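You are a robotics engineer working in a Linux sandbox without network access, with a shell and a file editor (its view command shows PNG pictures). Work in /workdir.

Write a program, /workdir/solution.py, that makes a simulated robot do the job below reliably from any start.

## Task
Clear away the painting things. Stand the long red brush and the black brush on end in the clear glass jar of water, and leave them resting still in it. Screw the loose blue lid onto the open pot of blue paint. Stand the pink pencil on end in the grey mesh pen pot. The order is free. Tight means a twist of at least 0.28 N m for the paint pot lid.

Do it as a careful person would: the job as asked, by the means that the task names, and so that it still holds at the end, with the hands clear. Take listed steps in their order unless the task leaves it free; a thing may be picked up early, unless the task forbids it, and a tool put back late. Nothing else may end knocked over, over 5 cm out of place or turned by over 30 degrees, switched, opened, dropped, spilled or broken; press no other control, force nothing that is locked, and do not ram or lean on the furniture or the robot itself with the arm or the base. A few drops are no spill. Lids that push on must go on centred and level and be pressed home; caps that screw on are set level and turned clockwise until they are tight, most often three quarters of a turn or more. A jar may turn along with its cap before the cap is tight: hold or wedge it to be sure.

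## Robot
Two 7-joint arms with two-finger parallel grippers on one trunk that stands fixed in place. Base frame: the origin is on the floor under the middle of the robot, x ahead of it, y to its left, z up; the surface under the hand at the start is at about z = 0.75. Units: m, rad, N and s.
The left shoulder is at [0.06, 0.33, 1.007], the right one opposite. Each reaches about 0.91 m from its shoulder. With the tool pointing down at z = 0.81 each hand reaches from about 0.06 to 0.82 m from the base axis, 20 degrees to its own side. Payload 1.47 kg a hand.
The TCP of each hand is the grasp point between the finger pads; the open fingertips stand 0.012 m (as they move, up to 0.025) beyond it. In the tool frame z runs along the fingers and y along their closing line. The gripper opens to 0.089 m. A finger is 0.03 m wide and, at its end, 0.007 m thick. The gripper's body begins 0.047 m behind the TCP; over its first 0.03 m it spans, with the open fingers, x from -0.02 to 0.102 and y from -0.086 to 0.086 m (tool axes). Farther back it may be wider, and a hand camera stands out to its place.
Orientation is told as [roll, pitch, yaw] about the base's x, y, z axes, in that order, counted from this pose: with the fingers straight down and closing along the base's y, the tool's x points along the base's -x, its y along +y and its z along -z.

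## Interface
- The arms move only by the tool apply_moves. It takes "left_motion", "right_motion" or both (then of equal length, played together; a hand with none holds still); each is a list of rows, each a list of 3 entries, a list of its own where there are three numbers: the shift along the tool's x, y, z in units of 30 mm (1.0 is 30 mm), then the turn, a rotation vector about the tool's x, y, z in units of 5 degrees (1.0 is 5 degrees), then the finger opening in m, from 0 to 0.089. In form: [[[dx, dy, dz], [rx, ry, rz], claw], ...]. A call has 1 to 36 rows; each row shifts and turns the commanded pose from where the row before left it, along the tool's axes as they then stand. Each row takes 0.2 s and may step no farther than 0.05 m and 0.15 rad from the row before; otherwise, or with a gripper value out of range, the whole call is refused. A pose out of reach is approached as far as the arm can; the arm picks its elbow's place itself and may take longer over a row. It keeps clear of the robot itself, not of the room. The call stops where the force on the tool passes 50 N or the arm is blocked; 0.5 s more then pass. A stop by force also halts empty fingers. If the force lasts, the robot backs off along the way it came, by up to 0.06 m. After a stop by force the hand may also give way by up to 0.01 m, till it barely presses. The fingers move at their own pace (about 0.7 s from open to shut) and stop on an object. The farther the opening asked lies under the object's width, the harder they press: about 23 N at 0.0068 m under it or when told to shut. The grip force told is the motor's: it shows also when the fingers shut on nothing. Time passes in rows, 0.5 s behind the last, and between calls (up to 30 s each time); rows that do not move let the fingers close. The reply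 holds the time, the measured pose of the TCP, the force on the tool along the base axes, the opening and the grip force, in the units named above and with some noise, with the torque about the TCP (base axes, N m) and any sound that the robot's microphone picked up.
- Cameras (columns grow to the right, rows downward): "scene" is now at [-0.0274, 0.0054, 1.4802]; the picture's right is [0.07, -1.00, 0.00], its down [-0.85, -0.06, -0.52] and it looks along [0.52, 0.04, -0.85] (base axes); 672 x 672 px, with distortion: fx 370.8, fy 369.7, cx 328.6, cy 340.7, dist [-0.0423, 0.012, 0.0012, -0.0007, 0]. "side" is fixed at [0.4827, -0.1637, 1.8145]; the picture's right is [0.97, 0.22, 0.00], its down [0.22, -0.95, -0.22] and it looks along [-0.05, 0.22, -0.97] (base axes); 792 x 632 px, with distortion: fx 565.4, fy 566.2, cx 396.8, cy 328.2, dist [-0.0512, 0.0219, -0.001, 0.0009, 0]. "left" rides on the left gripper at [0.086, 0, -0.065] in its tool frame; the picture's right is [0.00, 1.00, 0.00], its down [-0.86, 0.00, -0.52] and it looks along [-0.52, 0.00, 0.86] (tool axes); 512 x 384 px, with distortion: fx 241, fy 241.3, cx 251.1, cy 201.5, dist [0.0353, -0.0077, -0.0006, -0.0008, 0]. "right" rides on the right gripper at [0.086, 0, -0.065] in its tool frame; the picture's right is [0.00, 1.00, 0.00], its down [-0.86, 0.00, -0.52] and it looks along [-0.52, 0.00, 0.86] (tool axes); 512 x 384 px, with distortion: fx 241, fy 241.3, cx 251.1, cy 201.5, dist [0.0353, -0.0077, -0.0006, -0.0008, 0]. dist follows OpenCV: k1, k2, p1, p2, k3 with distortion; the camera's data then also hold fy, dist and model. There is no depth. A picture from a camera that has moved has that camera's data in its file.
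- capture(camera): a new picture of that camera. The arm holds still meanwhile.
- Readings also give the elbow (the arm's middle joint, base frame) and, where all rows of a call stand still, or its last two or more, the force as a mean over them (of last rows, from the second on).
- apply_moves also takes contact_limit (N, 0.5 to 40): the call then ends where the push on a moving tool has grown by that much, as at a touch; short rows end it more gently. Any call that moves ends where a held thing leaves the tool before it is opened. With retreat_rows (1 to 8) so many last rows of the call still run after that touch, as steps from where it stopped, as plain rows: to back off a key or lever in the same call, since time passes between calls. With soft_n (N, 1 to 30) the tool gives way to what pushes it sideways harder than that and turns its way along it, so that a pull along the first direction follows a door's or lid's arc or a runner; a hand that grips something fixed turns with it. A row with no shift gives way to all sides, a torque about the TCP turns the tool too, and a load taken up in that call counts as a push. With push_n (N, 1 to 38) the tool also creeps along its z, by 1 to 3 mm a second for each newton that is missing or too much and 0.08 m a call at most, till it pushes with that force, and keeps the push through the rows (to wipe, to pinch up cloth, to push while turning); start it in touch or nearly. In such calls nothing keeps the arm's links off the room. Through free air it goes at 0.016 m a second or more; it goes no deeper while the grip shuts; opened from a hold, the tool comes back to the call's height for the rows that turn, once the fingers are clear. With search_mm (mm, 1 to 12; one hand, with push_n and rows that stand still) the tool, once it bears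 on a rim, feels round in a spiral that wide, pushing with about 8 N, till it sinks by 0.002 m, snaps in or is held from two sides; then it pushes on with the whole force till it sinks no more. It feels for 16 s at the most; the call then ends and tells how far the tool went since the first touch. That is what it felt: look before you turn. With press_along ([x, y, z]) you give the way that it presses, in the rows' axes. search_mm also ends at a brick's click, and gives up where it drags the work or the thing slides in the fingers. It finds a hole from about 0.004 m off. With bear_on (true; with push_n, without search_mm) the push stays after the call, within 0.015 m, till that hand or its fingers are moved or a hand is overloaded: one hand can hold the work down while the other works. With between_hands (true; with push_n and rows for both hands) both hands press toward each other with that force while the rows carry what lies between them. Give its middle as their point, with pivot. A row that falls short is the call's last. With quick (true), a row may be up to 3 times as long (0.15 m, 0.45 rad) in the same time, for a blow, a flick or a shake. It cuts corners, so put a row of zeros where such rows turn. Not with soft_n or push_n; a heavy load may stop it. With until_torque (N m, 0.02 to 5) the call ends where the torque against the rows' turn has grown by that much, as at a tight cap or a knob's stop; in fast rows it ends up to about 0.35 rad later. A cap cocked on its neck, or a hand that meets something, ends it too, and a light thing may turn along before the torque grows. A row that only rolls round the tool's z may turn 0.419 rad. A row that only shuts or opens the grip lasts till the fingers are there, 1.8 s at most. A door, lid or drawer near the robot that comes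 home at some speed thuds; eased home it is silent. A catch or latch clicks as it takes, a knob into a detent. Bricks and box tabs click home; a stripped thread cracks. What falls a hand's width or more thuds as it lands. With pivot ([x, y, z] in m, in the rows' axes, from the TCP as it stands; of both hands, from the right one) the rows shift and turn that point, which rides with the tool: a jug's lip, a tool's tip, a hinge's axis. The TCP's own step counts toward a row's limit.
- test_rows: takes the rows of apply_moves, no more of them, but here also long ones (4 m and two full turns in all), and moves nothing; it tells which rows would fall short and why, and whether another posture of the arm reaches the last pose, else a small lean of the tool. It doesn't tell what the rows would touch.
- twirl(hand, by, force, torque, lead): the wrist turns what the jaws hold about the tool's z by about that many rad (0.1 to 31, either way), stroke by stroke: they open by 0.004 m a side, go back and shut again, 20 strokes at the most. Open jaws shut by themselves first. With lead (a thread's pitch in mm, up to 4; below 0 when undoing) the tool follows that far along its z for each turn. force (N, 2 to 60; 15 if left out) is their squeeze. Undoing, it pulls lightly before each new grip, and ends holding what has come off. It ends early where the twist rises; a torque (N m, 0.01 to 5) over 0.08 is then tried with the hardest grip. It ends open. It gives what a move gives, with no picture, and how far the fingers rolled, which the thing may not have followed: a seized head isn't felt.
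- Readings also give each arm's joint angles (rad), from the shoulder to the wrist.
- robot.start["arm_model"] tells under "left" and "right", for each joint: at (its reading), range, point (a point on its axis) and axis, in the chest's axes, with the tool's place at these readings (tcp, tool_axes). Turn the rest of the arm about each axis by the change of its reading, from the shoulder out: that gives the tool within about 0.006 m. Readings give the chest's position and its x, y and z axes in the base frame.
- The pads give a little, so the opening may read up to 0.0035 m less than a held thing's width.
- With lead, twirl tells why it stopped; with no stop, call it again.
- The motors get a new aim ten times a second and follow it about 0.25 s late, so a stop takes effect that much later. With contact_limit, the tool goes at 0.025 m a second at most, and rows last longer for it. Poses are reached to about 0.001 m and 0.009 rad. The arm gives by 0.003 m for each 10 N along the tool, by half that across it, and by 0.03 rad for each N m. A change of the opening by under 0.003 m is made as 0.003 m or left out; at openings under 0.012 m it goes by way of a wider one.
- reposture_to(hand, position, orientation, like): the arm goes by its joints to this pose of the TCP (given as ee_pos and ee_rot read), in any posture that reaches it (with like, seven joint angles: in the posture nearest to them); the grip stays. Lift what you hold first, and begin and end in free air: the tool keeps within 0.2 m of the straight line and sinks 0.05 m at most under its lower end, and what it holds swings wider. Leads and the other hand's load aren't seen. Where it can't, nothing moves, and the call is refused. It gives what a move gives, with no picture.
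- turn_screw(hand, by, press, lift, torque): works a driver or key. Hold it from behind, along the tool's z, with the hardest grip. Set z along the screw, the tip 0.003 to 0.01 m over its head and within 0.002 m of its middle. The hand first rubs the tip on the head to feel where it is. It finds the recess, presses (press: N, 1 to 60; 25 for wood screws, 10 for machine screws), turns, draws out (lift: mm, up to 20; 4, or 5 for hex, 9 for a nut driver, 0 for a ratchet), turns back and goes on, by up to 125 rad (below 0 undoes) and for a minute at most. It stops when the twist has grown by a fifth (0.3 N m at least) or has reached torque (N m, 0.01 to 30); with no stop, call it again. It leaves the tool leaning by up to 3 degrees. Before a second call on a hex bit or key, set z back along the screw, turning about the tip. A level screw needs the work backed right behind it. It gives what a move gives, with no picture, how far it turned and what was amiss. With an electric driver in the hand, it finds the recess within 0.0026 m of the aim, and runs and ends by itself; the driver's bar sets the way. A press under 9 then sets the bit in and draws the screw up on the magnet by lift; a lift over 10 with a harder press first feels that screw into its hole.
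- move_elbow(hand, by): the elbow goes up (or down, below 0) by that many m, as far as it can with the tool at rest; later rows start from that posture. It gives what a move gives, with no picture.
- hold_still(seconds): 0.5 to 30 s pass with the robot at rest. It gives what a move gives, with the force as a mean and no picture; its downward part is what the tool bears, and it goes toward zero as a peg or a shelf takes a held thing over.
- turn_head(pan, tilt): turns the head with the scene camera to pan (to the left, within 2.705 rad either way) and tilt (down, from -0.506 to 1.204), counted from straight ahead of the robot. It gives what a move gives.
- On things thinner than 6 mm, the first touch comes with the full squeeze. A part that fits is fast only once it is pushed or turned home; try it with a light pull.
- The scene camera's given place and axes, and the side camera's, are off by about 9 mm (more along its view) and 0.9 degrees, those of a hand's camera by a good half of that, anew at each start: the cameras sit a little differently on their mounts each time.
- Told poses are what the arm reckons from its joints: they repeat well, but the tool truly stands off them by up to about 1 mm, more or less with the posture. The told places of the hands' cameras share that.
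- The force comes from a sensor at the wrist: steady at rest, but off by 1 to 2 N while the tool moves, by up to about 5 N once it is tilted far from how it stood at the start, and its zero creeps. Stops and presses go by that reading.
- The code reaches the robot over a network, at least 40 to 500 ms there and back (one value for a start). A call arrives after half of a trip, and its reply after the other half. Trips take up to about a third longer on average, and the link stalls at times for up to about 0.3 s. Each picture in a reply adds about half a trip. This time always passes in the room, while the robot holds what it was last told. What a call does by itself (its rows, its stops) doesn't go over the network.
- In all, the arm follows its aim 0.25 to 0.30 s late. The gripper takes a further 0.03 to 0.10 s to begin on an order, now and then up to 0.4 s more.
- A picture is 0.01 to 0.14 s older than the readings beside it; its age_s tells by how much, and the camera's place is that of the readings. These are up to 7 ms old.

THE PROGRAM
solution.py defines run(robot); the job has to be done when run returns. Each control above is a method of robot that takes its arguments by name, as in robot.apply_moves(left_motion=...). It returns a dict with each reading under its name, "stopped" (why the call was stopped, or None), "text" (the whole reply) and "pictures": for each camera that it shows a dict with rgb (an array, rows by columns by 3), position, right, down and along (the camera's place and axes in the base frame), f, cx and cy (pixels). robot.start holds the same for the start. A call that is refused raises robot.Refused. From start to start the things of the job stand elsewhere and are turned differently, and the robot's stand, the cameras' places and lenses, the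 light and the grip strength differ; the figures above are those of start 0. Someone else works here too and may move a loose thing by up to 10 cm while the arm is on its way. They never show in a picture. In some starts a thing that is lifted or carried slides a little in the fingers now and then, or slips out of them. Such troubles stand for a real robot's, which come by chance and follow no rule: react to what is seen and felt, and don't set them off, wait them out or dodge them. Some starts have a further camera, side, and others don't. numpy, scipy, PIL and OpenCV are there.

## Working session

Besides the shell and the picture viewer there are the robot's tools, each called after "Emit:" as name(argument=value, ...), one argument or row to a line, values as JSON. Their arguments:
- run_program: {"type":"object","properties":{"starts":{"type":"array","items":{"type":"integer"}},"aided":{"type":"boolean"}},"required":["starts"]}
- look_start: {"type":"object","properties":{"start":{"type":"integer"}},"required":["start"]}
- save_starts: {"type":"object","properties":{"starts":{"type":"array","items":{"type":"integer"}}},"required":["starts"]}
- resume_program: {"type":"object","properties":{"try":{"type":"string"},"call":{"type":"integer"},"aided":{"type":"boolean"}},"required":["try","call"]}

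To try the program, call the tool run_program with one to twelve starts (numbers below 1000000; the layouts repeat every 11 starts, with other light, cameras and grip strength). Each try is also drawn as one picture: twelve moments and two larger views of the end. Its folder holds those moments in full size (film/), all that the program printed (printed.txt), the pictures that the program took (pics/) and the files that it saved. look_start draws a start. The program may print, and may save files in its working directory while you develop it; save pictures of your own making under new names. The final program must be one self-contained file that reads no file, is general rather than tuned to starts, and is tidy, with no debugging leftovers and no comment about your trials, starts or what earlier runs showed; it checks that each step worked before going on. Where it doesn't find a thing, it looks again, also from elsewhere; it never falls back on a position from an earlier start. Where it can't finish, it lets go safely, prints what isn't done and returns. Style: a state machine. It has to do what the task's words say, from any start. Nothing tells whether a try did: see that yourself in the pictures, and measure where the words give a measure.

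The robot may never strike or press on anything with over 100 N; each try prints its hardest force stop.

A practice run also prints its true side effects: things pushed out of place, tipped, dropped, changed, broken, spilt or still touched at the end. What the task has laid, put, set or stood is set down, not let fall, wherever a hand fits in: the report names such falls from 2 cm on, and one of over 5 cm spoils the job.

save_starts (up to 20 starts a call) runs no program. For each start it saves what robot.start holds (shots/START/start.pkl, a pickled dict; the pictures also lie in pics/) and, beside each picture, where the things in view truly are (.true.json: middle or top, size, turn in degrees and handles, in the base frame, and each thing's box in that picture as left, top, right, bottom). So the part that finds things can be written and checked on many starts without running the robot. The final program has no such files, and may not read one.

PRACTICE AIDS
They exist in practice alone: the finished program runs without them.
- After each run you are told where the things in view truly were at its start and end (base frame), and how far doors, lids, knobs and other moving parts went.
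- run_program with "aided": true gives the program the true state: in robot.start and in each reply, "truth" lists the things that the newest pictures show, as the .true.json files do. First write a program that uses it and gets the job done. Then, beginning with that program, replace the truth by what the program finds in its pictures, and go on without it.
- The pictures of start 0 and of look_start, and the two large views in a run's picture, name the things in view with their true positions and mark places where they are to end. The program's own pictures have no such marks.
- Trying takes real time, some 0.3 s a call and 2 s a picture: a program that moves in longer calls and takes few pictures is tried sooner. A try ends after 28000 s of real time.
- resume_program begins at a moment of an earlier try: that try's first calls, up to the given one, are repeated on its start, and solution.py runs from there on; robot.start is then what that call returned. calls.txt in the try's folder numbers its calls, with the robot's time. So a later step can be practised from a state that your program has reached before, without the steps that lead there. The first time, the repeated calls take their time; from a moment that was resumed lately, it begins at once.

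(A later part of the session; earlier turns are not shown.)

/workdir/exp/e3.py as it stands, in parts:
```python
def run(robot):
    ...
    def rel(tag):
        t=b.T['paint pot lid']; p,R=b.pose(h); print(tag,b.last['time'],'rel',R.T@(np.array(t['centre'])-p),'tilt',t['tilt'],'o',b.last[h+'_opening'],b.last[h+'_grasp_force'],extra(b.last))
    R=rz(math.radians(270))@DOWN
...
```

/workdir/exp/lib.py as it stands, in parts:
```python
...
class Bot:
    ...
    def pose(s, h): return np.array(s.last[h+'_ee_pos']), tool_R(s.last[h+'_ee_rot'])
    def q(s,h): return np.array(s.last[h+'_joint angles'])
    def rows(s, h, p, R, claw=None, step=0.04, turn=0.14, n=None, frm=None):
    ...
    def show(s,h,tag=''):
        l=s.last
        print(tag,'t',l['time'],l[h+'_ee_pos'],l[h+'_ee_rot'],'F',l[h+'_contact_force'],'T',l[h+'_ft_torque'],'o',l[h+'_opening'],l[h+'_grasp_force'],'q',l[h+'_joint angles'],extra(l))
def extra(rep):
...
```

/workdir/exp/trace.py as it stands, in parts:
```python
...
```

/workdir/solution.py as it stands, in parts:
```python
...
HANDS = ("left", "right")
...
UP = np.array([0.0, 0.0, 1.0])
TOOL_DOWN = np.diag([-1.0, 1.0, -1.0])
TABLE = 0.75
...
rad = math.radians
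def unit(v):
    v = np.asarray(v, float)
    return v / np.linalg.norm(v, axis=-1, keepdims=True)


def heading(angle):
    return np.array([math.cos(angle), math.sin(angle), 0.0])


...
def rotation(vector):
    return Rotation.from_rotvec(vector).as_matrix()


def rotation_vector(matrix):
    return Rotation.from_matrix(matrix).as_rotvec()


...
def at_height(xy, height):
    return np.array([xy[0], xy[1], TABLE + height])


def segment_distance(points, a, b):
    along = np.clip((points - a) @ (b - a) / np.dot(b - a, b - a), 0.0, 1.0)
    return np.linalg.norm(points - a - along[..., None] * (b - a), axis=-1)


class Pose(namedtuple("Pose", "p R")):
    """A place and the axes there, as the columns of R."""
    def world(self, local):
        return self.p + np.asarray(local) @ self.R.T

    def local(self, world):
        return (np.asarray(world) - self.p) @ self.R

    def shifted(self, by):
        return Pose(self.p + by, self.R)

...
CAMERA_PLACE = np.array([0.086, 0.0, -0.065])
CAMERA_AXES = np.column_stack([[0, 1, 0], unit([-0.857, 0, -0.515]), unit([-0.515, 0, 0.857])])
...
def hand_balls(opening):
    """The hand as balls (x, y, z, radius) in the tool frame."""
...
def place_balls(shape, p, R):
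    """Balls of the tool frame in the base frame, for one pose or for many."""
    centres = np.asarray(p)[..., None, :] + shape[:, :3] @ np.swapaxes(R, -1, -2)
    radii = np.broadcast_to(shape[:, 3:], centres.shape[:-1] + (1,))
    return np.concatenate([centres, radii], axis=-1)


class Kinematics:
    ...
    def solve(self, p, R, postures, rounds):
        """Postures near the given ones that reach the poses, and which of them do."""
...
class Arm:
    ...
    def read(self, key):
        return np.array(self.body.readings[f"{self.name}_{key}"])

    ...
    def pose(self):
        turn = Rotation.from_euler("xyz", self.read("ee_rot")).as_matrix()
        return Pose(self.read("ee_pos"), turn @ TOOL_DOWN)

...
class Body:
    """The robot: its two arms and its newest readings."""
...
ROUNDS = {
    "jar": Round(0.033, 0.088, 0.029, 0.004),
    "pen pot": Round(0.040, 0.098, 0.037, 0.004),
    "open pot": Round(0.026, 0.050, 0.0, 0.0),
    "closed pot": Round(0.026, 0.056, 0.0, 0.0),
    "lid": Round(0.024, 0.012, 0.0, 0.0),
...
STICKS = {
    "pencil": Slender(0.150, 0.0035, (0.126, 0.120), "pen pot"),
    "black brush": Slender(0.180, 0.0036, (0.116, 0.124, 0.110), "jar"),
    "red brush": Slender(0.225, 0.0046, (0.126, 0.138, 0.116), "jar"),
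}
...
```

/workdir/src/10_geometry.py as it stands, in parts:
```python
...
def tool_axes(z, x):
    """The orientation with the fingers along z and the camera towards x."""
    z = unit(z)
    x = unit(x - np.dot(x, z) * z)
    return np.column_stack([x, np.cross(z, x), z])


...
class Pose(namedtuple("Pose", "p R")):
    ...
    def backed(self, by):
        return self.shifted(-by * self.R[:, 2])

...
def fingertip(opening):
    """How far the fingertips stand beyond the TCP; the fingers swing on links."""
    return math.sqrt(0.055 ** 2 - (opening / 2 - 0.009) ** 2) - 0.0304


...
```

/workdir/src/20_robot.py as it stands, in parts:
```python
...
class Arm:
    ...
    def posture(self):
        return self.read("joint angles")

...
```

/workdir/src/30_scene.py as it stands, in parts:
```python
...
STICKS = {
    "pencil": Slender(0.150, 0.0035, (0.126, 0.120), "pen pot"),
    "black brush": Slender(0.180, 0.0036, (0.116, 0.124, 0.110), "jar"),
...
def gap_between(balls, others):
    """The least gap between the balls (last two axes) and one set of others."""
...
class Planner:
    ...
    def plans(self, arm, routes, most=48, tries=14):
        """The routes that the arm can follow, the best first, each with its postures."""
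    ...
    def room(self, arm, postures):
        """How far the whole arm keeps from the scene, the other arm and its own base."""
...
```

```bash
        holder.set_fingers(0.07)
        holder.go(*holding.poses[:2])
        holder.go(holding.poses[2], step=0.01, contact_limit=5)
        if abs(holder.set_fingers(0.035) - 0.051) > 0.004:
            raise Setback("the fingers did not close on the paint pot")
        self.eyes.refresh(self.eyes.take(turner), "closed pot")
        turning = self._tightening_routes(hold.route.detail)[1]
        twist = self._turn_till_tight(holder, turner, turning.poses)
        turner.go(turner.aim.backed(0.09))
        holder.set_fingers(0.07)
        holder.go(*holding.poses[1::-1])
        for arm in (holder, turner):
            arm.set_fingers(WIDE_OPEN)
        self.check_lid(turner, LID_TOP_SCREWED + 0.002)
        return twist

    def _turn_till_tight(self, holder, turner, poses):
        _, near, first, _ = poses
        axis = at_height(self.scene.rounds["closed pot"], LID_TOP_SCREWED)
        turner.go(near)
        for _ in range(16):
            turner.go(first, step=0.01, contact_limit=6)
            zeros = turner.twist_about(axis), holder.twist_about(axis)
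            if abs(turner.set_fingers(0.03) - 2 * LID.radius) > 0.003:
                raise Setback("the fingers did not close on the lid")
            turned = twist = most = 0.0
            while turned < STROKE - 0.01 and twist < TIGHT_AIM:
                turned = min(STROKE, turned + rad(6 if twist < 0.2 else 3))
                turner.go(first.turned(-turned * UP, axis))
                twist = (turner.twist_about(axis) - zeros[0] - holder.twist_about(axis) + zeros[1]) / 2
                most = max(most, twist)
            turner.set_fingers(0.062)
            if most > TIGHT_ENOUGH:
                return most
            turner.go(turner.aim.backed(0.015), first.backed(0.015))
        raise Setback("the lid turns on and on without getting tight")


EOF
cat > src/80_sticks.py <<'EOF'
STICK_OPENING = 0.02
Stance = namedtuple("Stance", "azimuth aside roll")


class StickWork(Handling):
    """Picks the pencil and the brushes off the table and stands them in their vessels."""

    def _grasp_routes(self, name, grips, either_way):
        stick, routes = self.scene.sticks[name], []
        for (rank, grip), flipped in itertools.product(enumerate(grips), (False, True)[:1 + either_way]):
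            way = stick.reversed() if flipped else stick
            grasp = Pose(at_height(way.point(grip), fingertip(0.012) + 0.0006), tool_axes(-UP, way.direction))
            poses = [grasp.shifted(0.15 * UP + 0.02 * way.direction), grasp.shifted(0.11 * UP), grasp]
            cost = self.scene.tightness(hand_balls(STICK_OPENING), poses, 0.003, 0.015, ("table", name))
            routes.append(Route(cost + 0.2 * rank, poses, (grip, flipped)))
        return routes

    def take(self, name):
        """Picks the stick up by its handle. Returns the arm, or None if no hand gets at the handle."""
        return self._pick(name, lambda: self._grasp_routes(name, STICKS[name].grips, name == "pencil"))

    def shift(self, name):
        """Moves the stick, held wherever there is room, to where its handle can be taken."""
        length = STICKS[name].length
        grips = sorted(np.arange(0.02, length - 0.015, 0.015), key=lambda grip: abs(grip - length / 2))
        arm = self._pick(name, lambda: self._grasp_routes(name, grips, True))
        if arm is None:
            raise Setback(f"no hand gets at the {name}")
        self.lay_down(arm)

    def _pick(self, name, routes):
        arm, route = self.reach_for(name, routes)
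        if arm is None:
            return None
        _, above, grasp = route.poses
        arm.set_fingers(STICK_OPENING)
        arm.go(above, grasp.shifted(0.014 * UP))
        touched = arm.feel(grasp.shifted(-0.005 * UP), step=0.0015)
        if not touched or arm.pose.p[2] > grasp.p[2] + 0.003:
            raise Setback(f"the fingers do not reach the table beside the {name}")
        arm.go(Pose(arm.pose.p + 0.0006 * UP, grasp.R))
        if not 0.004 < arm.set_fingers(0.0) < 2 * STICKS[name].radius + 0.003:
            raise Setback(f"the fingers did not close on the {name}")
        stick = self.scene.sticks.pop(name)
        stick = stick.reversed() if route.detail[1] else stick
        self._note_stick(arm, name, Stick(*(arm.pose.local(stick) * (1, 0, 1))))
        arm.go(above)
        self.eyes.take(arm)
        return arm

    @staticmethod
    def _note_stick(arm, name, held):
        arm.load = Load(name, held, held.balls(STICKS[name].radius))

    def _standing_route(self, arm, stance):
        """Foot first through the vessel's mouth, down to a lean against the rim, and away."""
        held, kind = arm.load.place, STICKS[arm.load.name]
        vessel, xy = ROUNDS[kind.vessel], self.scene.rounds[kind.vessel]
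        u, side = heading(stance.azimuth), stance.aside * heading(stance.azimuth + math.pi / 2)
        reach = math.sqrt((vessel.bore - kind.radius - 0.004) ** 2 - stance.aside ** 2)
        foot = at_height(xy, vessel.floor + 0.002) + side - 0.7 * reach * u
        lean = unit(at_height(xy, vessel.height) + side + reach * u - foot)
        R = rotation(stance.roll * lean) @ tool_axes(np.cross(lean, np.cross(u, lean)), lean)
        R = R @ tool_axes(np.cross(held.direction, (0, 1, 0)), held.direction).T
        feet = [at_height(xy, vessel.height + 0.025) + side, at_height(xy, vessel.height - 0.015) + side, foot]
        inward = [Pose(place - R @ held.foot, R) for place in feet]
        outward = [inward[-1].backed(0.045), inward[-1].backed(0.055).shifted(0.09 * UP)]
        cost = abs(stance.roll) + 25 * abs(stance.aside)
        cost += self.scene.tightness(arm.load.balls, inward, 0.002, 0.009, ("table", kind.vessel))
        if cost < math.inf:
            cost += self.scene.tightness(hand_balls(0.024), inward + outward, 0.004, 0.025)
        return Route(cost, inward + outward, stance)

    def stand(self, arm):
        """Stands the held stick in its vessel while the other hand's camera watches."""
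        name, watcher = arm.load.name, self.body.other(arm)
        vessel = STICKS[name].vessel
        stances = [Stance(*values) for values in itertools.product(
            around(20), (0.0, -0.008, 0.008, -0.014, 0.014), np.radians([0, -25, 25, -50, 50]))]
        for _ in range(4):
            self.planner.park(watcher)
            routes = [self._standing_route(arm, stance) for stance in stances]
            plan = self.planner.begin(self.planner.plans(arm, routes, most=150, tries=8), f"the {vessel}")
            keep_off = self.planner.arm_balls(arm, plan.postures).reshape(-1, 4)
            view = self.eyes.look_across(watcher, vessel, [Stick(*arm.pose.world(arm.load.place))],
                                         arm.pose.R[:, 1], keep_off)
            route = self._line_up(arm, plan.route, view)
            if route and self._insert(arm, route):
                break
        else:
            raise Setback(f"the {name} does not go into the {vessel}")
        self.scene.sticks[name] = Stick(*arm.pose.world(arm.load.place))
        arm.release(0.024)
        arm.go(route.poses[3], step=0.015)
        arm.go(route.poses[4])
        arm.set_fingers(WIDE_OPEN)
        return watcher

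    def _line_up(self, arm, planned, view):
        """Corrects the route till the picture shows the foot over the mouth. None if it needs a new plan."""
        name = arm.load.name
        for _ in range(3):
            seen = find_held(view, name, arm.pose, arm.load.place) if arm.holds() else None
            if seen is None:
                raise Setback(f"the {name} is not to be seen in the hand")
            self._note_stick(arm, name, seen.place)
            self.eyes.refresh(view, STICKS[name].vessel)
            route = self._standing_route(arm, planned.detail)
            distance, angle = route.poses[0].gap(planned.poses[0])
            if route.cost == math.inf or distance > 0.025 or angle > 0.2 or not arm.reaches(*route.poses):
                return None
            correction = np.linalg.norm(route.poses[0].world(seen.place.foot) - arm.pose.world(seen.place.foot))
            arm.go(route.poses[0])
            if correction < 0.008:
                return route
            view = self.eyes.take(self.body.other(arm))
        return None

    def _insert(self, arm, route):
        """Lowers the stick till its foot stands. Takes it out again if it is not in the vessel."""
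        over, mouth, down = route.poses[:3]
        vessel = STICKS[arm.load.name].vessel
        planned = self.scene.rounds[vessel]
        touched = arm.feel(mouth, down.shifted(0.008 * UP), step=0.005) or arm.feel(down.shifted(-0.014 * UP))
        if not arm.holds():
            raise Setback(f"the {arm.load.name} has slipped out of the fingers")
        seen = follow_round(self.eyes.take(self.body.other(arm)), vessel, planned, True)
        if touched and arm.pose.p[2] < down.p[2] + 0.012 and seen and np.linalg.norm(seen.place - planned) < 0.008:
            self.scene.rounds[vessel] = seen.place
            return True
        arm.go(*[pose for pose in (mouth, over) if pose.p[2] > arm.pose.p[2]], step=0.015)
        return False

    def check(self, watcher, name):
        """Makes sure that the stick stands in its vessel and has come to rest."""
        vessel, before = STICKS[name].vessel, None
        for _ in range(5):
            self.body.rest(1.5)
            view = self.eyes.take(watcher)
            seen = find_standing(view, name, self.scene.rounds[vessel])
            if seen is None:
                break
            self.scene.sticks[name] = seen.place
            if before and np.linalg.norm(seen.place.top - before.place.top) < 0.003:
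                return
            before = seen
        raise Setback(f"the {name} is not seen to rest in the {vessel}")


EOF
cat > src/90_machine.py <<'EOF'
# ------------------------------------------------------------------------ state machine

JOBS = {
    "lid": "screw the lid tight onto the paint pot",
    "pencil": "stand the pencil in the pen pot",
    "black brush": "stand the black brush in the jar",
    "red brush": "stand the red brush in the jar",
}
MOST_ATTEMPTS = 6
MOST_SETBACKS = 24
State = enum.Enum("State", "CALIBRATE SURVEY CHOOSE TAKE_LID SEAT_LID START_THREAD TIGHTEN "
                           "TAKE_STICK SHIFT_STICK STAND_STICK CHECK_STICK RECOVER FINISH DONE")


class ClearAway:
    """The job as a state machine. Each state is a method that returns the next state."""

    def __init__(self, robot):
        self.robot, self.body, self.scene = robot, Body(robot), Scene()
        self.planner = Planner(self.body, self.scene)
        self.eyes = Eyes(self.body, self.scene, self.planner)
        parts = self.body, self.scene, self.planner, self.eyes
        self.lid, self.sticks = LidWork(*parts), StickWork(*parts)
        self.done, self.attempts, self.setbacks = set(), Counter(), 0
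        self.job = self.arm = None

    def run(self):
        state = State.CALIBRATE
        while state is not State.DONE:
            try:
                state = getattr(self, state.name.lower())()
            except (Setback, self.robot.Refused) as trouble:
                print(f"{state.name}: {trouble}")
                self.setbacks += 1
                if state is State.FINISH:
                    break
                state = State.RECOVER if self.setbacks < MOST_SETBACKS else State.FINISH
        for job, words in JOBS.items():
            print("done:" if job in self.done else "NOT DONE:", words)

    def calibrate(self):
        for arm in self.body.arms.values():
            if arm.name not in self.eyes.corrections and self.attempts[arm.name] < 3:
                self.attempts[arm.name] += 1
                self.eyes.calibrate(arm)
        return State.SURVEY

    def survey(self):
        self.eyes.survey()
        for name in STICKS:
            standing = name in self.scene.sticks and self.scene.sticks[name].stands
            (self.done.add if standing else self.done.discard)(name)
        return State.CHOOSE

    def choose(self):
        rounds, sticks = self.scene.rounds, self.scene.sticks
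        left = [job for job in JOBS if job not in self.done and self.attempts[job] < MOST_ATTEMPTS]
        if not left:
            return State.FINISH
        self.job = min(left, key=lambda job: self.attempts[job] // 3)
        self.attempts[self.job] += 1
        if self.job == "lid" and "closed pot" in rounds:
            return State.TIGHTEN
        if self.job == "lid" and "lid" in rounds and "open pot" in rounds:
            return State.TAKE_LID
        if self.job in sticks and STICKS[self.job].vessel in rounds:
            return State.TAKE_STICK
        raise Setback(f"did not find what it takes to {JOBS[self.job]}")

    def take_lid(self):
        self.arm = self.lid.take()
        return State.SEAT_LID

    def seat_lid(self):
        self.lid.seat(self.arm)
        return State.START_THREAD

    def start_thread(self):
        self.lid.start_thread(self.arm)
        return State.TIGHTEN

    def tighten(self):
        print(f"the lid is tight at a twist of {self.lid.tighten():.2f} N m")
        self.done.add("lid")
        return State.CHOOSE

    def take_stick(self):
        self.arm = self.sticks.take(self.job)
        return State.STAND_STICK if self.arm else State.SHIFT_STICK

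    def shift_stick(self):
        self.sticks.shift(self.job)
        return State.SURVEY

    def stand_stick(self):
        self.arm = self.sticks.stand(self.arm)
        return State.CHECK_STICK

    def check_stick(self):
        self.sticks.check(self.arm, self.job)
        self.done.add(self.job)
        return State.CHOOSE

    def recover(self):
        """Gets both hands up and empty, so that the table can be looked over afresh."""
        arms = sorted(self.body.arms.values(), key=lambda arm: -arm.pose.p[2])
        for arm in arms:
            arm.aim = arm.pose
            if not arm.holds():
                arm.load = None
            self.sticks.withdraw(arm)
        for arm in arms:
            if arm.load:
                self.planner.park(self.body.other(arm))
                self.sticks.lay_down(arm)
        return State.CALIBRATE

    def finish(self):
        self.recover()
        for arm in self.body.arms.values():
            self.planner.park(arm)
        return State.DONE


def run(robot):
    ClearAway(robot).run()
EOF
cat > exp/trace.py <<'EOF'

# ---- dev: logging and saving of views
import pickle, time, builtins, traceback
np.set_printoptions(precision=4, suppress=True, linewidth=160)
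NAMES={'art brush':'red brush','paste brush':'black brush','coloured pencil':'pencil','rinsing jar':'jar','pen pot':'pen pot','paint pot':'pot','paint pot lid':'lid'}
LOG=open('log.txt','w'); DEV={'n':0,'state':'','body':None}
def log(*a): print('%6.1f'%DEV['body'].readings['time'],*a,file=LOG,flush=True)
def truths(rep):
    return {NAMES[t['name']]:t for t in rep.get('truth',[]) if t['name'] in NAMES and not (t['name']=='coloured pencil' and t['centre'][0]>0.85)}
class Tap:
    def __init__(s,r): s.r=r; s.last=None; s.calls=0
    def __getattr__(s,k):
        v=getattr(s.r,k)
        if k in('start','Refused'): return v
        def f(**kw):
            s.calls+=1
            try: rep=v(**kw)
            except s.r.Refused as e: log('   refused',k,str(e)[:200]); raise
            if k=='capture': s.last=rep
            if rep.get('stopped') and 'as much as was asked' not in rep['stopped']: log('   stopped',k,s.calls,rep['stopped'][:160])
            if k=='test_rows' and 'fall short' in rep['text']: log('   short',rep['text'][:200])
            for l in rep.get('text','').split('\n'):
                if 'sound' in l.lower() or 'heard' in l.lower(): log('   sound',s.calls,l[:160])
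            return rep
        return f
_take=Eyes.take
def take(self,arm):
    v=_take(self,arm); rep=self.body.robot.last; v.truth=truths(rep); v.n=DEV['n']; DEV['n']+=1
    caller=traceback.extract_stack(limit=2)[0].name
    d=dict(picture=rep['pictures'][arm.name],truth=v.truth,all=rep.get('truth'),hand=arm.name,state=DEV['state'],caller=caller,balls=v.robot_balls,correction=self.corrections.get(arm.name),
        arms={a.name:dict(p=a.pose.p,R=a.pose.R,opening=a.opening,load=a.load and (a.load.name,np.array(a.load.place))) for a in self.body.arms.values()},
        rounds=dict(self.scene.rounds),sticks={k:np.array(s) for k,s in self.scene.sticks.items()},job=DEV.get('job'))
    pickle.dump(d,open('v%03d.pkl'%v.n,'wb')); log('   view',v.n,arm.name,caller,'call',self.body.robot.calls)
    return v
Eyes.take=take
def wrap_state(name):
    f=getattr(ClearAway,name)
    def g(self):
        DEV['state']=name; DEV['job']=self.job; log(name.upper(),self.job,'call',self.robot.calls,'cpu %.0f'%time.process_time())
        try: return f(self)
        except Exception as e: log('!!',repr(e)); raise
    setattr(ClearAway,name,g)
for s in State:
    if s.name!='DONE': wrap_state(s.name.lower())
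_begin=Planner.begin
def begin(self,plans,what):
    p=_begin(self,plans,what)
    if not what.startswith(('park','look down')): log('   plan',what,p.arm.name,'n',len(plans),'rank',[id(q) for q in plans].index(id(p)),'cost %.2f route %.2f'%(p.cost,p.route.cost),np.array(p.route.detail) if p.route.detail is not None else '')
    return p
Planner.begin=begin
def run(robot):
    m=ClearAway(Tap(robot)); DEV['body']=m.body; DEV['m']=m; m.run(); log('END cpu %.0f'%time.process_time())
EOF
cat > exp/stub.py <<'EOF'

# ---- dev: perception by truth
Disc=namedtuple('Disc','centre tilt')
def true_round(view,name):
    T=view.truth; on='lid' in T and 'pot' in T and np.hypot(*(np.array(T['lid']['centre'])-T['pot']['centre'])[:2])<0.005 and T['lid']['centre'][2]<0.8035
    t=T.get({'open pot':'pot','closed pot':'pot'}.get(name,name))
    if name=='closed pot' and t is None and 'lid' in T and T['lid']['centre'][2]>0.79: t=T['lid']; on=True
    if t is None or (name=='lid' and t['centre'][2]>0.77) or (name=='open pot' and on) or (name=='closed pot' and not on): return None
    return Sighting(1,np.array(t['centre'][:2]))
def true_stick(view,name):
    t=view.truth.get(name)
    if t is None: return None
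    e=rad(t.get('tilt',0)); d=(heading(rad(t['yaw']))*math.cos(e)-UP*math.sin(abs(e)))*STICKS[name].length/2; c=np.array(t['centre'])
    return Stick(c+d,c-d)
def find_round(view,name): return true_round(view,name)
def follow_round(view,name,place,needed): return true_round(view,name)
def follow_stick(view,name,place,needed):
    s=true_stick(view,name)
    if s and s.middle[2]<0.76: return Sighting(1,Stick(at_height(s.foot,STICKS[name].radius),at_height(s.top,STICKS[name].radius)))
def find_standing(view,name,xy):
    s=true_stick(view,name)
    if s and s.stands and s.middle[2]<0.87:
        if name=='pencil':
            o=Stick(s.middle+(s.foot-s.middle)*[-1,-1,1],s.middle+(s.top-s.middle)*[-1,-1,1])
            s=min((s,o),key=lambda k:np.linalg.norm(k.foot[:2]-xy))
        return Sighting(1,s)
def find_held(view,name,pose,guess):
    t=view.truth.get(name); log('      held',name,t and (pose.local(t['centre']),t['yaw'],t.get('tilt')),'guess',guess.middle)
    if t is None: return Sighting(1,guess)
    s=true_stick(view,name); o=Stick(s.middle+(s.foot-s.middle)*[-1,-1,1],s.middle+(s.top-s.middle)*[-1,-1,1])
    s=min((Stick(*(pose.local(k)*(1,0,1))) for k in (s,o)),key=lambda k:np.linalg.norm(k.foot-guess.foot))
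    return Sighting(1,s)
def fit_lid(view,guess):
    t=view.truth.get('lid'); log('      lid',t and (t['centre'],t['yaw'],t.get('tilt')),'pot',view.truth.get('pot',{}).get('centre'),'guess',guess)
    return t and Disc(np.array(t['centre'])+UP*0.006,rad(t.get('tilt',0)))
def fit_mount(views,xy): return np.zeros(6)
def read_scene(views):
    rounds,sticks={},{}
    for v in views:
        for n in ROUNDS:
            s=true_round(v,n)
            if s: rounds[n]=s.place
    if 'closed pot' in rounds: rounds.pop('open pot',None)
    for v in views:
        for n in STICKS:
            s=follow_stick(v,n,None,True) or (STICKS[n].vessel in rounds and find_standing(v,n,rounds[STICKS[n].vessel]))
            if s: sticks[n]=s.place
    return rounds,sticks
class Clutter:
    def __init__(s,views,scene): pass
    def distance(s,p): return np.maximum(0,np.minimum(np.minimum(0.76-p[...,0],p[...,0]-0.36),0.45-abs(p[...,1])))+0*p[...,0]+0.02*(p[...,2]>0.76)
EOF
cat > build.sh <<'EOF'
#!/bin/bash
# ./build.sh [exp modules...]
f="src/*.py"; for e in "$@"; do f="$f exp/$e.py"; done
cat $f > solution.py
python3 -m py_compile solution.py && wc -l solution.py
EOF
sed -i 's/^def run(robot):\n    body/XX/' exp/stub.py; python3 - <<'EOF'
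s=open('/workdir/src/30_scene.py').read()
s=s.replace('''        return squeeze(gap, wanted) + 0.5''','''        return squeeze(gap, wanted) + 0.5''')
open('/workdir/src/30_scene.py','w').write(s)
EOF
./build.sh trace stub; python3 -m pyflakes solution.py 2>&1 | head
```

```text
1374 solution.py
python3.13: No module named pyflakes
```

```bash
cd /workdir; mkdir -p mock; cat > mock.py <<'EOF'
"""Kinematic mock: python3 mock.py start [seed for random moves] ; uses solution.py built with 'trace stub'"""
import sys,os,pickle,json,math,copy,time,numpy as np
st=int(sys.argv[1]); seed=int(sys.argv[2]) if len(sys.argv)>2 else None
os.makedirs(f'mock/{st}',exist_ok=True); src=open('solution.py').read().replace("pickle.dump(d,open('v%03d.pkl'%v.n,'wb'));","")
start=pickle.load(open(f'shots/{st}/start.pkl','rb')); TT={}
for c in ('side','scene','left','right'):
    for t in json.load(open(f'shots/{st}/pics/000_{c}.true.json'))['things']:
        if not(t['name']=='coloured pencil' and t['centre'][0]>0.85): TT.setdefault(t['name'],t)
os.chdir(f'mock/{st}'); G={}; exec(compile(src,'/workdir/solution.py','exec'),G); globals().update({k:v for k,v in G.items() if not k.startswith('__')})
INV={v:k for k,v in NAMES.items()}
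class Mock:
    class Refused(Exception): pass
    def __init__(s):
        s.start=start; s.t=0; b=Body(s); s.k={n:a.kinematics for n,a in b.arms.items()}; s.q={n:a.posture for n,a in b.arms.items()}
        s.pose={n:a.pose for n,a in b.arms.items()}; s.w={n:.089 for n in HANDS}; s.held={}; s.ang=0; s.tw=0; s.th={}
        for n,k in INV.items():
            t=TT[k]; c=np.array(t['centre'])
            if n in STICKS: d=heading(rad(t['yaw']))*STICKS[n].length/2; c=at_height(c,STICKS[n].radius); s.th[n]=np.array([c+d,c-d])
            else: s.th[n]=c[None]
        if seed is not None:
            r=np.random.default_rng(seed)
            for n in r.permutation(list(s.th)):
                for _ in range(50):
                    m=s.th[n].mean(0); new=m+(s.th[n]-m)@rotation([0,0,r.normal()*1.0]).T+heading(r.uniform(0,7))*r.uniform(0,.1)
                    f=lambda n,a:(np.linspace(a[0],a[-1],12)[:,:2],{'jar':.033,'pen pot':.04,'pot':.026,'lid':.024}.get(n,.004))
                    a,ra=f(n,new)
                    if a[:,0].min()>.33 and a[:,0].max()<.8 and all(np.linalg.norm(a[:,None]-f(o,v)[0],axis=-1).min()>ra+f(o,v)[1]+.025 for o,v in s.th.items() if o!=n): s.th[n]=new; break
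    def rep(s,stopped=None):
        r={'stopped':stopped,'text':'','time':s.t}
        for n in HANDS:
            r.update({n+'_ee_pos':s.pose[n].p,n+'_ee_rot':Rotation.from_matrix(s.pose[n].R@TOOL_DOWN).as_euler('xyz'),n+'_opening':s.w[n],n+'_joint angles':s.q[n],n+'_contact_force':np.zeros(3),
              n+'_ft_torque':np.array([0,0,s.tw*(1 if s.held.get(n,[0])[0]=='lid' else -1)*(len(s.held)==2)])})
        return r
    def step(s,P,r): return Pose(P.world(np.array(r[0])*.03),P.R@rotation(np.array(r[1])*rad(5)))
    def ik(s,n,P,q):
        q,ok=s.k[n].solve(P.p[None],P.R[None],q[None],10); return q[0],ok[0]
    def test_rows(s,**kw):
        n=list(kw)[0][:-7]; P,q=s.pose[n],s.q[n]
        for r in kw[n+'_motion']:
            P=s.step(P,r); q,ok=s.ik(n,P,q)
            if not ok: return {'text':'would fall short'}
        return {'text':'ok'}
    def put(s,n,P):
        if n in s.held and s.held[n][0]=='lid':
            s.ang-=math.degrees(rotation_vector(P.R@s.pose[n].R.T)[2])*s.onpot(); s.tw=.05+.022*max(0,s.ang-250)
        s.pose[n]=P
        if n in s.held and s.held[n][0]!='pot':
            s.th[s.held[n][0]]=P.world(s.held[n][1])
            if s.held[n][0]=='lid' and s.ang>20: s.th['lid']=s.th['pot']+[0,0,.026-min(s.ang,250)/250*.003]
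    def onpot(s): return np.linalg.norm(s.th['lid']-s.th['pot'])<.028
    def apply_moves(s,contact_limit=None,**kw):
        key=[k for k in kw if k.endswith('_motion')][0]; n=key[:-7]; assert 1<=len(kw[key])<=36
        for r in kw[key]:
            assert np.linalg.norm(r[0])*.03<=.05 and np.linalg.norm(r[1])*rad(5)<=.1501,r
            s.t+=.2; P=s.step(s.pose[n],r); q,ok=s.ik(n,P,s.q[n])
            if not ok: log('   MOCK short'); return s.rep()
            s.q[n]=q; h=s.held.get(n,[None])[0]; down=P.p[2]<s.pose[n].p[2]-1e-5; s.put(n,P)
            gap=(place_balls(hand_balls(round(s.w[n],3)),*P)@[0,0,1,-1]).min()-TABLE
            if h in STICKS: gap=min(gap,s.th[h][:,2].min()-TABLE-.004)
            if h=='lid': gap=min(gap,s.th[h][0,2]-(.801 if np.linalg.norm((s.th[h]-s.th['pot'])[0,:2])<.003 else .756))
            if contact_limit and down and gap<-1e-4: s.put(n,P.shifted(-gap*UP)); return s.rep('as much as was asked')
            if r[2]>s.w[n]+1e-4:
                s.w[n]=r[2]
                if h in STICKS:
                    f,t=s.th[h]
                    if t[2]-f[2]>.05:
                        v=STICKS[h].vessel; c=s.th[v][0]; u=unit((t-f)*[1,1,0]); k=ROUNDS[v]; assert np.linalg.norm((f-c)[:2])<k.bore
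                        f=at_height(c,.006)-u*(k.bore-.004); s.th[h]=np.array([f,f+unit(at_height(c,k.height)+u*(k.bore-.004)-f)*STICKS[h].length])
                s.held.pop(n,None)
            elif r[2]<s.w[n] and not h:
                tip=P.world([0,0,.018]); w=r[2]
                for m,v in s.th.items():
                    wd={'lid':.0476,'pot':.0504}.get(m) or (m in STICKS and 2*STICKS[m].radius)
                    d=segment_distance(tip,*v) if m in STICKS else np.linalg.norm(v[0]-tip)
                    if wd and wd>r[2] and d<.018 and n not in s.held: s.held[n]=(m,P.local(v)); w=wd
                s.w[n]=w
        s.t+=.7; return s.rep()
    def reposture_to(s,hand,position,orientation,like):
        P=Pose(np.array(position),Rotation.from_euler('xyz',orientation).as_matrix()@TOOL_DOWN); s.t+=1+np.abs(s.q[hand]-like).max(); s.q[hand]=np.array(like); s.put(hand,P); return s.rep()
    def hold_still(s,seconds): s.t+=seconds; return s.rep()
    def capture(s,camera):
        P=s.pose[camera]; C=P.R@CAMERA_AXES; pic=dict(start['pictures'][camera],position=P.world(CAMERA_PLACE),right=C[:,0],down=C[:,1],along=C[:,2]); T=[]
        for n,v in s.th.items():
            d=v[0]-v[-1]; T.append(dict(name=INV[n],centre=v.mean(0).round(4),yaw=math.degrees(math.atan2(d[1],d[0])),tilt=math.degrees(math.atan2(abs(d[2]),np.hypot(*d[:2])))))
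        return {'pictures':{camera:pic},'truth':T,'text':''}
t0=time.time(); G['run'](Mock()); print('start',st,'seed',seed,'cpu %.0f'%(time.time()-t0))
EOF
timeout 500 python3 mock.py 2 2>&1 | tail -20; cut -c1-150 mock/2/log.txt | grep -v view | tail -40
```

```text
Traceback (most recent call last):
  File "/workdir/mock.py", line 9, in <module>
    os.chdir(f'mock/{st}'); G={}; exec(compile(src,'/workdir/solution.py','exec'),G); globals().update({k:v for k,v in G.items() if not k.startswith('__')})
                                       ~~~~~~~^^^^^^^^^^^^^^^^^^^^^^^^^^^^^^^^^^^
  File "/workdir/solution.py", line 1304
    pickle.dump(d,open('v%03d.pkl'%v.n,'wb')); log('   view',v.n,arm.name,caller,'call',self.body.robot.calls)
    ^
IndentationError: unexpected indentcut: mock/2/log.txt: No such file or directory
```

```bash
cd /workdir; sed -i "s/v.n,'wb'));\",\"\")/v.n,'wb')); \",\"\")/" mock.py; timeout 500 python3 mock.py 2 2>&1 | tail -20; cut -c1-150 mock/2/log.txt | grep -v view | tail -40
```

```text
the lid is tight at a twist of 0.47 N m
done: screw the lid tight onto the paint pot
done: stand the pencil in the pen pot
done: stand the black brush in the jar
done: stand the red brush in the jar
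start 2 seed None cpu 9
  32.0 SURVEY None call 30 cpu 1
  43.2 CHOOSE None call 40 cpu 2
  43.2 TAKE_LID lid call 40 cpu 2
  46.7    plan reach the lid left n 24 rank 0 cost 0.34 route 0.00 17
  53.4 SEAT_LID lid call 49 cpu 2
  56.6    plan the paint pot left n 19 rank 0 cost 0.57 route 0.00 
  56.6       lid (array([ 0.555, -0.061,  0.853]), 0.0, 0.0) pot [ 0.555 -0.061  0.775] guess [ 0.555 -0.061  0.859]
  59.7       lid (array([ 0.555, -0.061,  0.801]), 0.0, 0.0) pot [ 0.555 -0.061  0.775] guess [ 0.555 -0.061  0.807]
  59.7 START_THREAD lid call 55 cpu 2
  69.7       lid (array([ 0.555 , -0.061 ,  0.7986]), 0.0, 0.0) pot [ 0.555 -0.061  0.775] guess [ 0.555 -0.061  0.804]
  69.7 TIGHTEN lid call 60 cpu 2
 111.5       lid (array([ 0.555, -0.061,  0.798]), 0.0, 0.0) pot [ 0.555 -0.061  0.775] guess [ 0.555 -0.061  0.804]
 111.5 CHOOSE lid call 99 cpu 3
 111.5 TAKE_STICK pencil call 99 cpu 3
 118.9    plan reach the pencil right n 2 rank 0 cost 0.79 route 0.00 [0.126 0.   ]
 127.4 STAND_STICK pencil call 110 cpu 4
 131.4    plan the pen pot right n 91 rank 0 cost 2.16 route 1.88 [0.6981 0.014  0.    ]
 134.8    plan look at the pen pot left n 38 rank 0 cost 2.27 route 1.61 
 134.8       held pencil (array([-0.051 ,  0.    ,  0.0217]), -139.99999999999994, 64.36772538556743) guess [-0.051  -0.      0.0217]
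 147.4 CHECK_STICK pencil call 124 cpu 5
 150.4 CHOOSE pencil call 128 cpu 5
 150.4 TAKE_STICK black brush call 128 cpu 5
 156.5    plan reach the black brush right n 3 rank 0 cost 1.98 route 1.50 [0.116 0.   ]
 165.0 STAND_STICK black brush call 139 cpu 6
 170.1    plan the jar right n 72 rank 0 cost 1.45 route 1.06 [1.0472 0.014  0.    ]
 173.4    plan look at the jar left n 44 rank 0 cost 2.08 route 1.57 
 173.4       held black brush (array([-0.026 ,  0.    ,  0.0216]), -120.00000000000021, 71.4510085510997) guess [-0.026   0.      0.0216]
 185.6 CHECK_STICK black brush call 154 cpu 7
 188.6 CHOOSE black brush call 158 cpu 7
 188.6 TAKE_STICK red brush call 158 cpu 7
 194.3    plan reach the red brush left n 3 rank 0 cost 0.47 route 0.00 [0.126 0.   ]
 202.8 STAND_STICK red brush call 169 cpu 8
 207.6    plan the jar left n 9 rank 0 cost 2.53 route 1.71 [ 1.0472  0.014  -0.4363]
 209.9    plan look at the jar right n 12 rank 0 cost 2.12 route 1.60 
 209.9       held red brush (array([-0.0135,  0.    ,  0.0206]), -120.00000000000001, 72.90143724867684) guess [-0.0135 -0.      0.0206]
 221.9 CHECK_STICK red brush call 183 cpu 9
 224.9 CHOOSE red brush call 187 cpu 9
 224.9 FINISH red brush call 187 cpu 9
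 224.9 RECOVER red brush call 187 cpu 9
 235.6 END cpu 9
```

```bash
cd /workdir; export OMP_NUM_THREADS=1 OPENBLAS_NUM_THREADS=1; seq 0 10 | xargs -P2 -I{} sh -c 'timeout 250 python3 mock.py {} 2>&1 | grep -v "^done\|is tight" | tail -8; grep -c SHIFT mock/{}/log.txt'
```

```text
start 1 seed None cpu 9
0
CALIBRATE: found no way to look at the lid
CALIBRATE: found no way to look at the lid
CALIBRATE: found no way to look at the lid
STAND_STICK: found no way to the pen pot
start 0 seed None cpu 12
1
start 2 seed None cpu 9
0
STAND_STICK: found no way to look at the pen pot
start 3 seed None cpu 11
0
STAND_STICK: found no way to the pen pot
start 4 seed None cpu 10
0
TIGHTEN: found no way to hold the paint pot
TIGHTEN: found no way to hold the paint pot
TIGHTEN: found no way to hold the paint pot
TIGHTEN: found no way to hold the paint pot
TIGHTEN: found no way to hold the paint pot
TIGHTEN: found no way to hold the paint pot
NOT DONE: screw the lid tight onto the paint pot
start 5 seed None cpu 13
0
start 6 seed None cpu 9
0
start 7 seed None cpu 9
0
start 8 seed None cpu 10
0
start 9 seed None cpu 9
0
CALIBRATE: found no way to look at the lid
CALIBRATE: found no way to look at the lid
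CALIBRATE: found no way to look at the lid
start 10 seed None cpu 10
0
```

```bash
cd /workdir; export OMP_NUM_THREADS=1; python3 - <<'EOF'
import json
for s in range(11):
    T={}
    for c in ('side','scene'):
        for t in json.load(open(f'shots/{s}/pics/000_{c}.true.json'))['things']:
            if not(t['name']=='coloured pencil' and t['centre'][0]>0.85): T.setdefault(t['name'],t)
    print(s,*[f"{n[:9]} {T[n]['centre'][0]:.2f},{T[n]['centre'][1]:.2f}"+(f",{T[n]['yaw']:.0f}" if 'brush' in n or 'pencil' in n else '')+' |' for n in ('paint pot lid','paint pot','rinsing jar','pen pot','coloured pencil','paste brush','art brush')])
EOF
for s in 0 3 4; do grep -v view mock/$s/log.txt | grep -B4 -A1 '!!' | cut -c1-170 | tail -14; done
```

```text
0 paint pot 0.50,0.20 | paint pot 0.69,0.09 | rinsing j 0.44,0.10 | pen pot 0.57,-0.26 | coloured  0.72,-0.11,-123 | paste bru 0.57,-0.18,178 | art brush 0.51,0.38,42 |
1 paint pot 0.50,0.15 | paint pot 0.64,0.09 | rinsing j 0.50,-0.03 | pen pot 0.57,-0.22 | coloured  0.70,-0.04,-33 | paste bru 0.50,-0.43,-5 | art brush 0.59,0.29,-98 |
2 paint pot 0.55,0.10 | paint pot 0.56,-0.06 | rinsing j 0.67,-0.09 | pen pot 0.60,-0.33 | coloured  0.75,-0.20,-27 | paste bru 0.63,-0.51,-43 | art brush 0.62,0.24,137 |
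3 paint pot 0.50,0.15 | paint pot 0.43,-0.01 | rinsing j 0.69,-0.03 | pen pot 0.42,-0.24 | coloured  0.69,-0.18,-143 | paste bru 0.54,-0.38,133 | art brush 0.56,0.30,51 |
4 paint pot 0.55,0.10 | paint pot 0.68,0.03 | rinsing j 0.51,-0.05 | pen pot 0.50,-0.21 | coloured  0.72,-0.16,3 | paste bru 0.64,-0.31,35 | art brush 0.59,0.18,-14 |
5 paint pot 0.50,0.20 | paint pot 0.46,0.04 | rinsing j 0.60,0.03 | pen pot 0.44,-0.09 | coloured  0.69,-0.14,5 | paste bru 0.45,-0.27,-133 | art brush 0.54,0.42,93 |
6 paint pot 0.55,0.10 | paint pot 0.53,-0.03 | rinsing j 0.53,-0.19 | pen pot 0.61,-0.41 | coloured  0.75,-0.22,66 | paste bru 0.52,-0.51,-15 | art brush 0.66,0.19,-4 |
7 paint pot 0.45,0.15 | paint pot 0.38,0.04 | rinsing j 0.54,0.11 | pen pot 0.42,-0.17 | coloured  0.60,-0.13,-138 | paste bru 0.35,-0.35,99 | art brush 0.59,0.33,140 |
8 paint pot 0.45,0.20 | paint pot 0.39,0.09 | rinsing j 0.55,0.02 | pen pot 0.46,-0.27 | coloured  0.60,-0.09,2 | paste bru 0.37,-0.05,53 | art brush 0.52,0.37,-162 |
9 paint pot 0.45,0.20 | paint pot 0.48,0.07 | rinsing j 0.63,0.05 | pen pot 0.38,-0.12 | coloured  0.67,-0.08,60 | paste bru 0.53,-0.25,71 | art brush 0.54,0.33,170 |
10 paint pot 0.50,0.20 | paint pot 0.64,0.13 | rinsing j 0.50,0.03 | pen pot 0.49,-0.32 | coloured  0.66,-0.12,136 | paste bru 0.64,-0.32,-178 | art brush 0.44,0.43,-44 |
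  20.8 RECOVER None call 18 cpu 1
  25.2 CALIBRATE None call 22 cpu 1
  26.2 !! Setback('found no way to look at the lid')
  26.2 RECOVER None call 24 cpu 1
  30.6 CALIBRATE None call 28 cpu 1
  31.6 !! Setback('found no way to look at the lid')
  31.6 RECOVER None call 30 cpu 1
--
 117.9 CHOOSE lid call 103 cpu 4
 117.9 TAKE_STICK pencil call 103 cpu 4
 126.2    plan reach the pencil right n 2 rank 0 cost 0.91 route 0.20 [0.12 1.  ]
 134.7 STAND_STICK pencil call 114 cpu 4
 134.7 !! Setback('found no way to the pen pot')
 134.7 RECOVER pencil call 114 cpu 4
 111.0 TAKE_STICK pencil call 99 cpu 3
 115.0    plan reach the pencil right n 2 rank 0 cost 0.53 route 0.00 [0.126 1.   ]
 123.5 STAND_STICK pencil call 110 cpu 4
 126.7    plan the pen pot right n 115 rank 0 cost 2.19 route 1.88 [4.8869 0.014  0.    ]
 126.7 !! Setback('found no way to look at the pen pot')
 126.7 RECOVER pencil call 113 cpu 5
 116.1 CHOOSE lid call 99 cpu 3
 116.1 TAKE_STICK pencil call 99 cpu 3
 120.7    plan reach the pencil right n 2 rank 0 cost 1.21 route 0.20 [0.12 0.  ]
 129.2 STAND_STICK pencil call 110 cpu 3
 129.2 !! Setback('found no way to the pen pot')
 129.2 RECOVER pencil call 110 cpu 4
```

```bash
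cd /workdir; export OMP_NUM_THREADS=1; python3 - <<'EOF'
s=open('exp/trace.py').read()
s=s.replace("    p=_begin(self,plans,what)\n","""    try: p=_begin(self,plans,what)
    except Setback:
        log('   noplan',what,len(plans),[round(float(self.room(q.arm,q.postures[:1])[0]),3) for q in plans[:6]],plans and self.room(plans[0].arm,plans[0].arm.posture[None])); raise
""")
open('exp/trace.py','w').write(s)
s=open('src/80_sticks.py').read()
s=s.replace("0.7 * reach * u","0.45 * reach * u")
open('src/80_sticks.py','w').write(s)
s=open('src/30_scene.py').read()
s=s.replace("(0.126, 0.120)","(0.132, 0.126)")
open('src/30_scene.py','w').write(s)
EOF
./build.sh trace stub; for s in 0 3 4 5; do python3 mock.py $s >/dev/null; grep  'noplan\|short' mock/$s/log.txt | cut -c1-170 | tail -5; done
```

```text
1376 solution.py
  20.8    noplan look at the lid 0 [] []
  26.2    noplan look at the lid 0 [] []
  31.6    noplan look at the lid 0 [] []
  20.5    noplan look at the lid 0 [] []
  26.0    noplan look at the lid 0 [] []
  31.4    noplan look at the lid 0 [] []
```

```bash
cd /workdir; export OMP_NUM_THREADS=1; cat src/[1-3]*.py > /tmp/core.py; python3 - <<'EOF'
import sys; sys.path.insert(0,'/tmp')
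from core import *
u=heading(0); pot=np.zeros(2)
for pitch,past in ((26,0.011),(22,0.011),(26,0.007)):
    p=rad(pitch); R=tool_axes(math.cos(p)*u-math.sin(p)*UP,UP)
    tips=at_height(pot,0.003+0.016*math.cos(p))+u*(past-0.016*math.sin(p)); hold=Pose(tips,R).backed(fingertip(0.052))
    H=place_balls(hand_balls(0.051),*hold); print('pitch',pitch,past,'body low',(H[H[:,3]>0.02]@[0,0,1,-1]).min()-TABLE)
    print('phi ',*['%5d'%a for a in range(0,181,15)])
    for lean in (-30,-20,-10,0,10,15,20,25,30):
        row=[]
        for phi in range(0,181,15):
            c=heading(rad(phi)); l=rad(lean); g=Pose(at_height(pot,0.044),tool_axes(-math.sin(l)*c-math.cos(l)*UP,c)).backed(fingertip(0.047))
            row.append(min(gap_between(place_balls(hand_balls(w),*g),H) for w in (0.047,0.06))*1000)
        print('%4d'%lean,*['%5.1f'%x for x in row])
EOF
```

```text
pitch 26 0.011 body low 0.03466998849704561
phi      0    15    30    45    60    75    90   105   120   135   150   165   180
 -30 -36.5 -31.0 -30.7 -22.4 -11.4  -1.5   4.6  -0.4  -6.2  -4.3  -2.0  -5.6  -6.9
 -20 -41.1 -35.7 -43.4 -36.7 -25.9 -16.2  -6.5   1.0  -4.7  -2.0  -5.3 -12.4 -15.3
 -10 -22.2 -21.1 -27.5 -31.2 -30.3 -27.0 -20.1 -12.0  -3.7  -0.4   0.9  -5.6  -8.8
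   0 -15.1 -18.0 -10.7 -14.5 -19.5 -24.6 -27.0 -24.6 -19.5 -14.5  -8.8  -3.2  -7.6
  10  -6.3  -9.4  -8.2  -3.2  -3.7 -12.0 -20.1 -27.0 -30.3 -31.2 -27.5 -21.1 -22.2
  15   2.1  -0.6  -1.3  -0.9  -3.7  -4.5 -13.6 -22.5 -30.2 -37.0 -36.5 -29.4 -31.8
  20   5.8   3.6   1.0  -2.0  -4.7   1.0  -6.5 -16.2 -25.9 -36.7 -43.4 -35.7 -41.1
  25   6.6   3.2  -0.0  -3.1  -5.6   0.6   1.1  -9.0 -19.2 -30.6 -39.4 -36.4 -45.1
  30   5.5   2.1  -1.0  -4.3  -6.2  -0.4   4.6  -1.5 -11.4 -22.4 -30.7 -33.9 -45.9
pitch 22 0.011 body low 0.029263830183746675
phi      0    15    30    45    60    75    90   105   120   135   150   165   180
 -30 -44.5 -37.6 -37.2 -25.1 -13.1  -1.5   6.0   1.2  -5.2  -3.3  -0.7   0.8  -0.5
 -20 -33.1 -31.6 -37.8 -32.7 -24.3 -14.3  -4.0   1.8  -3.4  -1.0  -2.7 -10.5 -13.6
 -10 -13.9 -14.1 -20.0 -23.1 -24.4 -26.2 -15.4  -7.3  -1.3   1.0   0.8  -9.4 -13.8
   0 -13.9 -17.0  -9.1  -6.9 -13.3 -18.6 -27.0 -18.6 -13.3  -6.9  -1.4   0.9  -6.0
  10   0.8  -1.9  -0.8   1.0  -1.3  -7.3 -15.4 -26.2 -24.4 -23.1 -20.0 -14.1 -13.9
  15   5.7   4.1   2.4   0.1  -2.4  -0.7 -10.0 -19.2 -26.3 -29.5 -29.2 -23.2 -23.5
  20   6.8   4.0   1.3  -1.0  -3.4   1.8  -4.0 -14.3 -24.3 -32.7 -37.8 -31.6 -33.1
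  25   6.0   3.0   0.3  -2.2  -4.4   1.5   1.7  -8.2 -19.5 -30.8 -42.6 -37.9 -42.4
  30   4.9   1.8  -0.7  -3.3  -5.2   1.2   6.0  -1.5 -13.1 -25.1 -37.2 -37.6 -44.5
pitch 26 0.007 body low 0.03466998849704561
phi      0    15    30    45    60    75    90   105   120   135   150   165   180
 -30 -40.4 -34.3 -34.1 -24.0 -11.6  -0.9   4.8  -0.2  -3.8  -2.4  -0.1  -3.8  -5.1
 -20 -37.9 -34.7 -42.5 -35.9 -24.7 -14.8  -4.7   0.9  -2.8  -0.5  -5.3 -13.1 -16.3
 -10 -18.5 -18.2 -24.4 -27.9 -27.0 -24.0 -17.4  -9.3  -1.3   1.3   0.9  -8.5 -12.4
   0 -16.2 -19.7 -11.2 -11.1 -16.1 -21.2 -28.1 -21.2 -16.1 -11.1  -5.5   0.2  -9.0
  10  -3.7  -6.8  -5.6  -0.7  -1.3  -9.3 -17.4 -24.0 -27.0 -27.9 -24.4 -18.2 -18.5
  15   5.2   2.5   1.9   0.4  -2.1  -2.1 -11.5 -20.4 -27.8 -34.2 -33.8 -27.0 -28.2
  20   7.4   5.5   3.0  -0.5  -2.8   0.9  -4.7 -14.8 -24.7 -35.9 -42.5 -34.7 -37.9
  25   8.2   5.2   2.3  -1.5  -3.4   0.5   2.6  -8.1 -18.9 -31.4 -42.7 -38.3 -47.1
  30   7.9   4.0   1.3  -2.4  -3.8  -0.2   4.8  -0.9 -11.6 -24.0 -34.1 -34.9 -44.3
```

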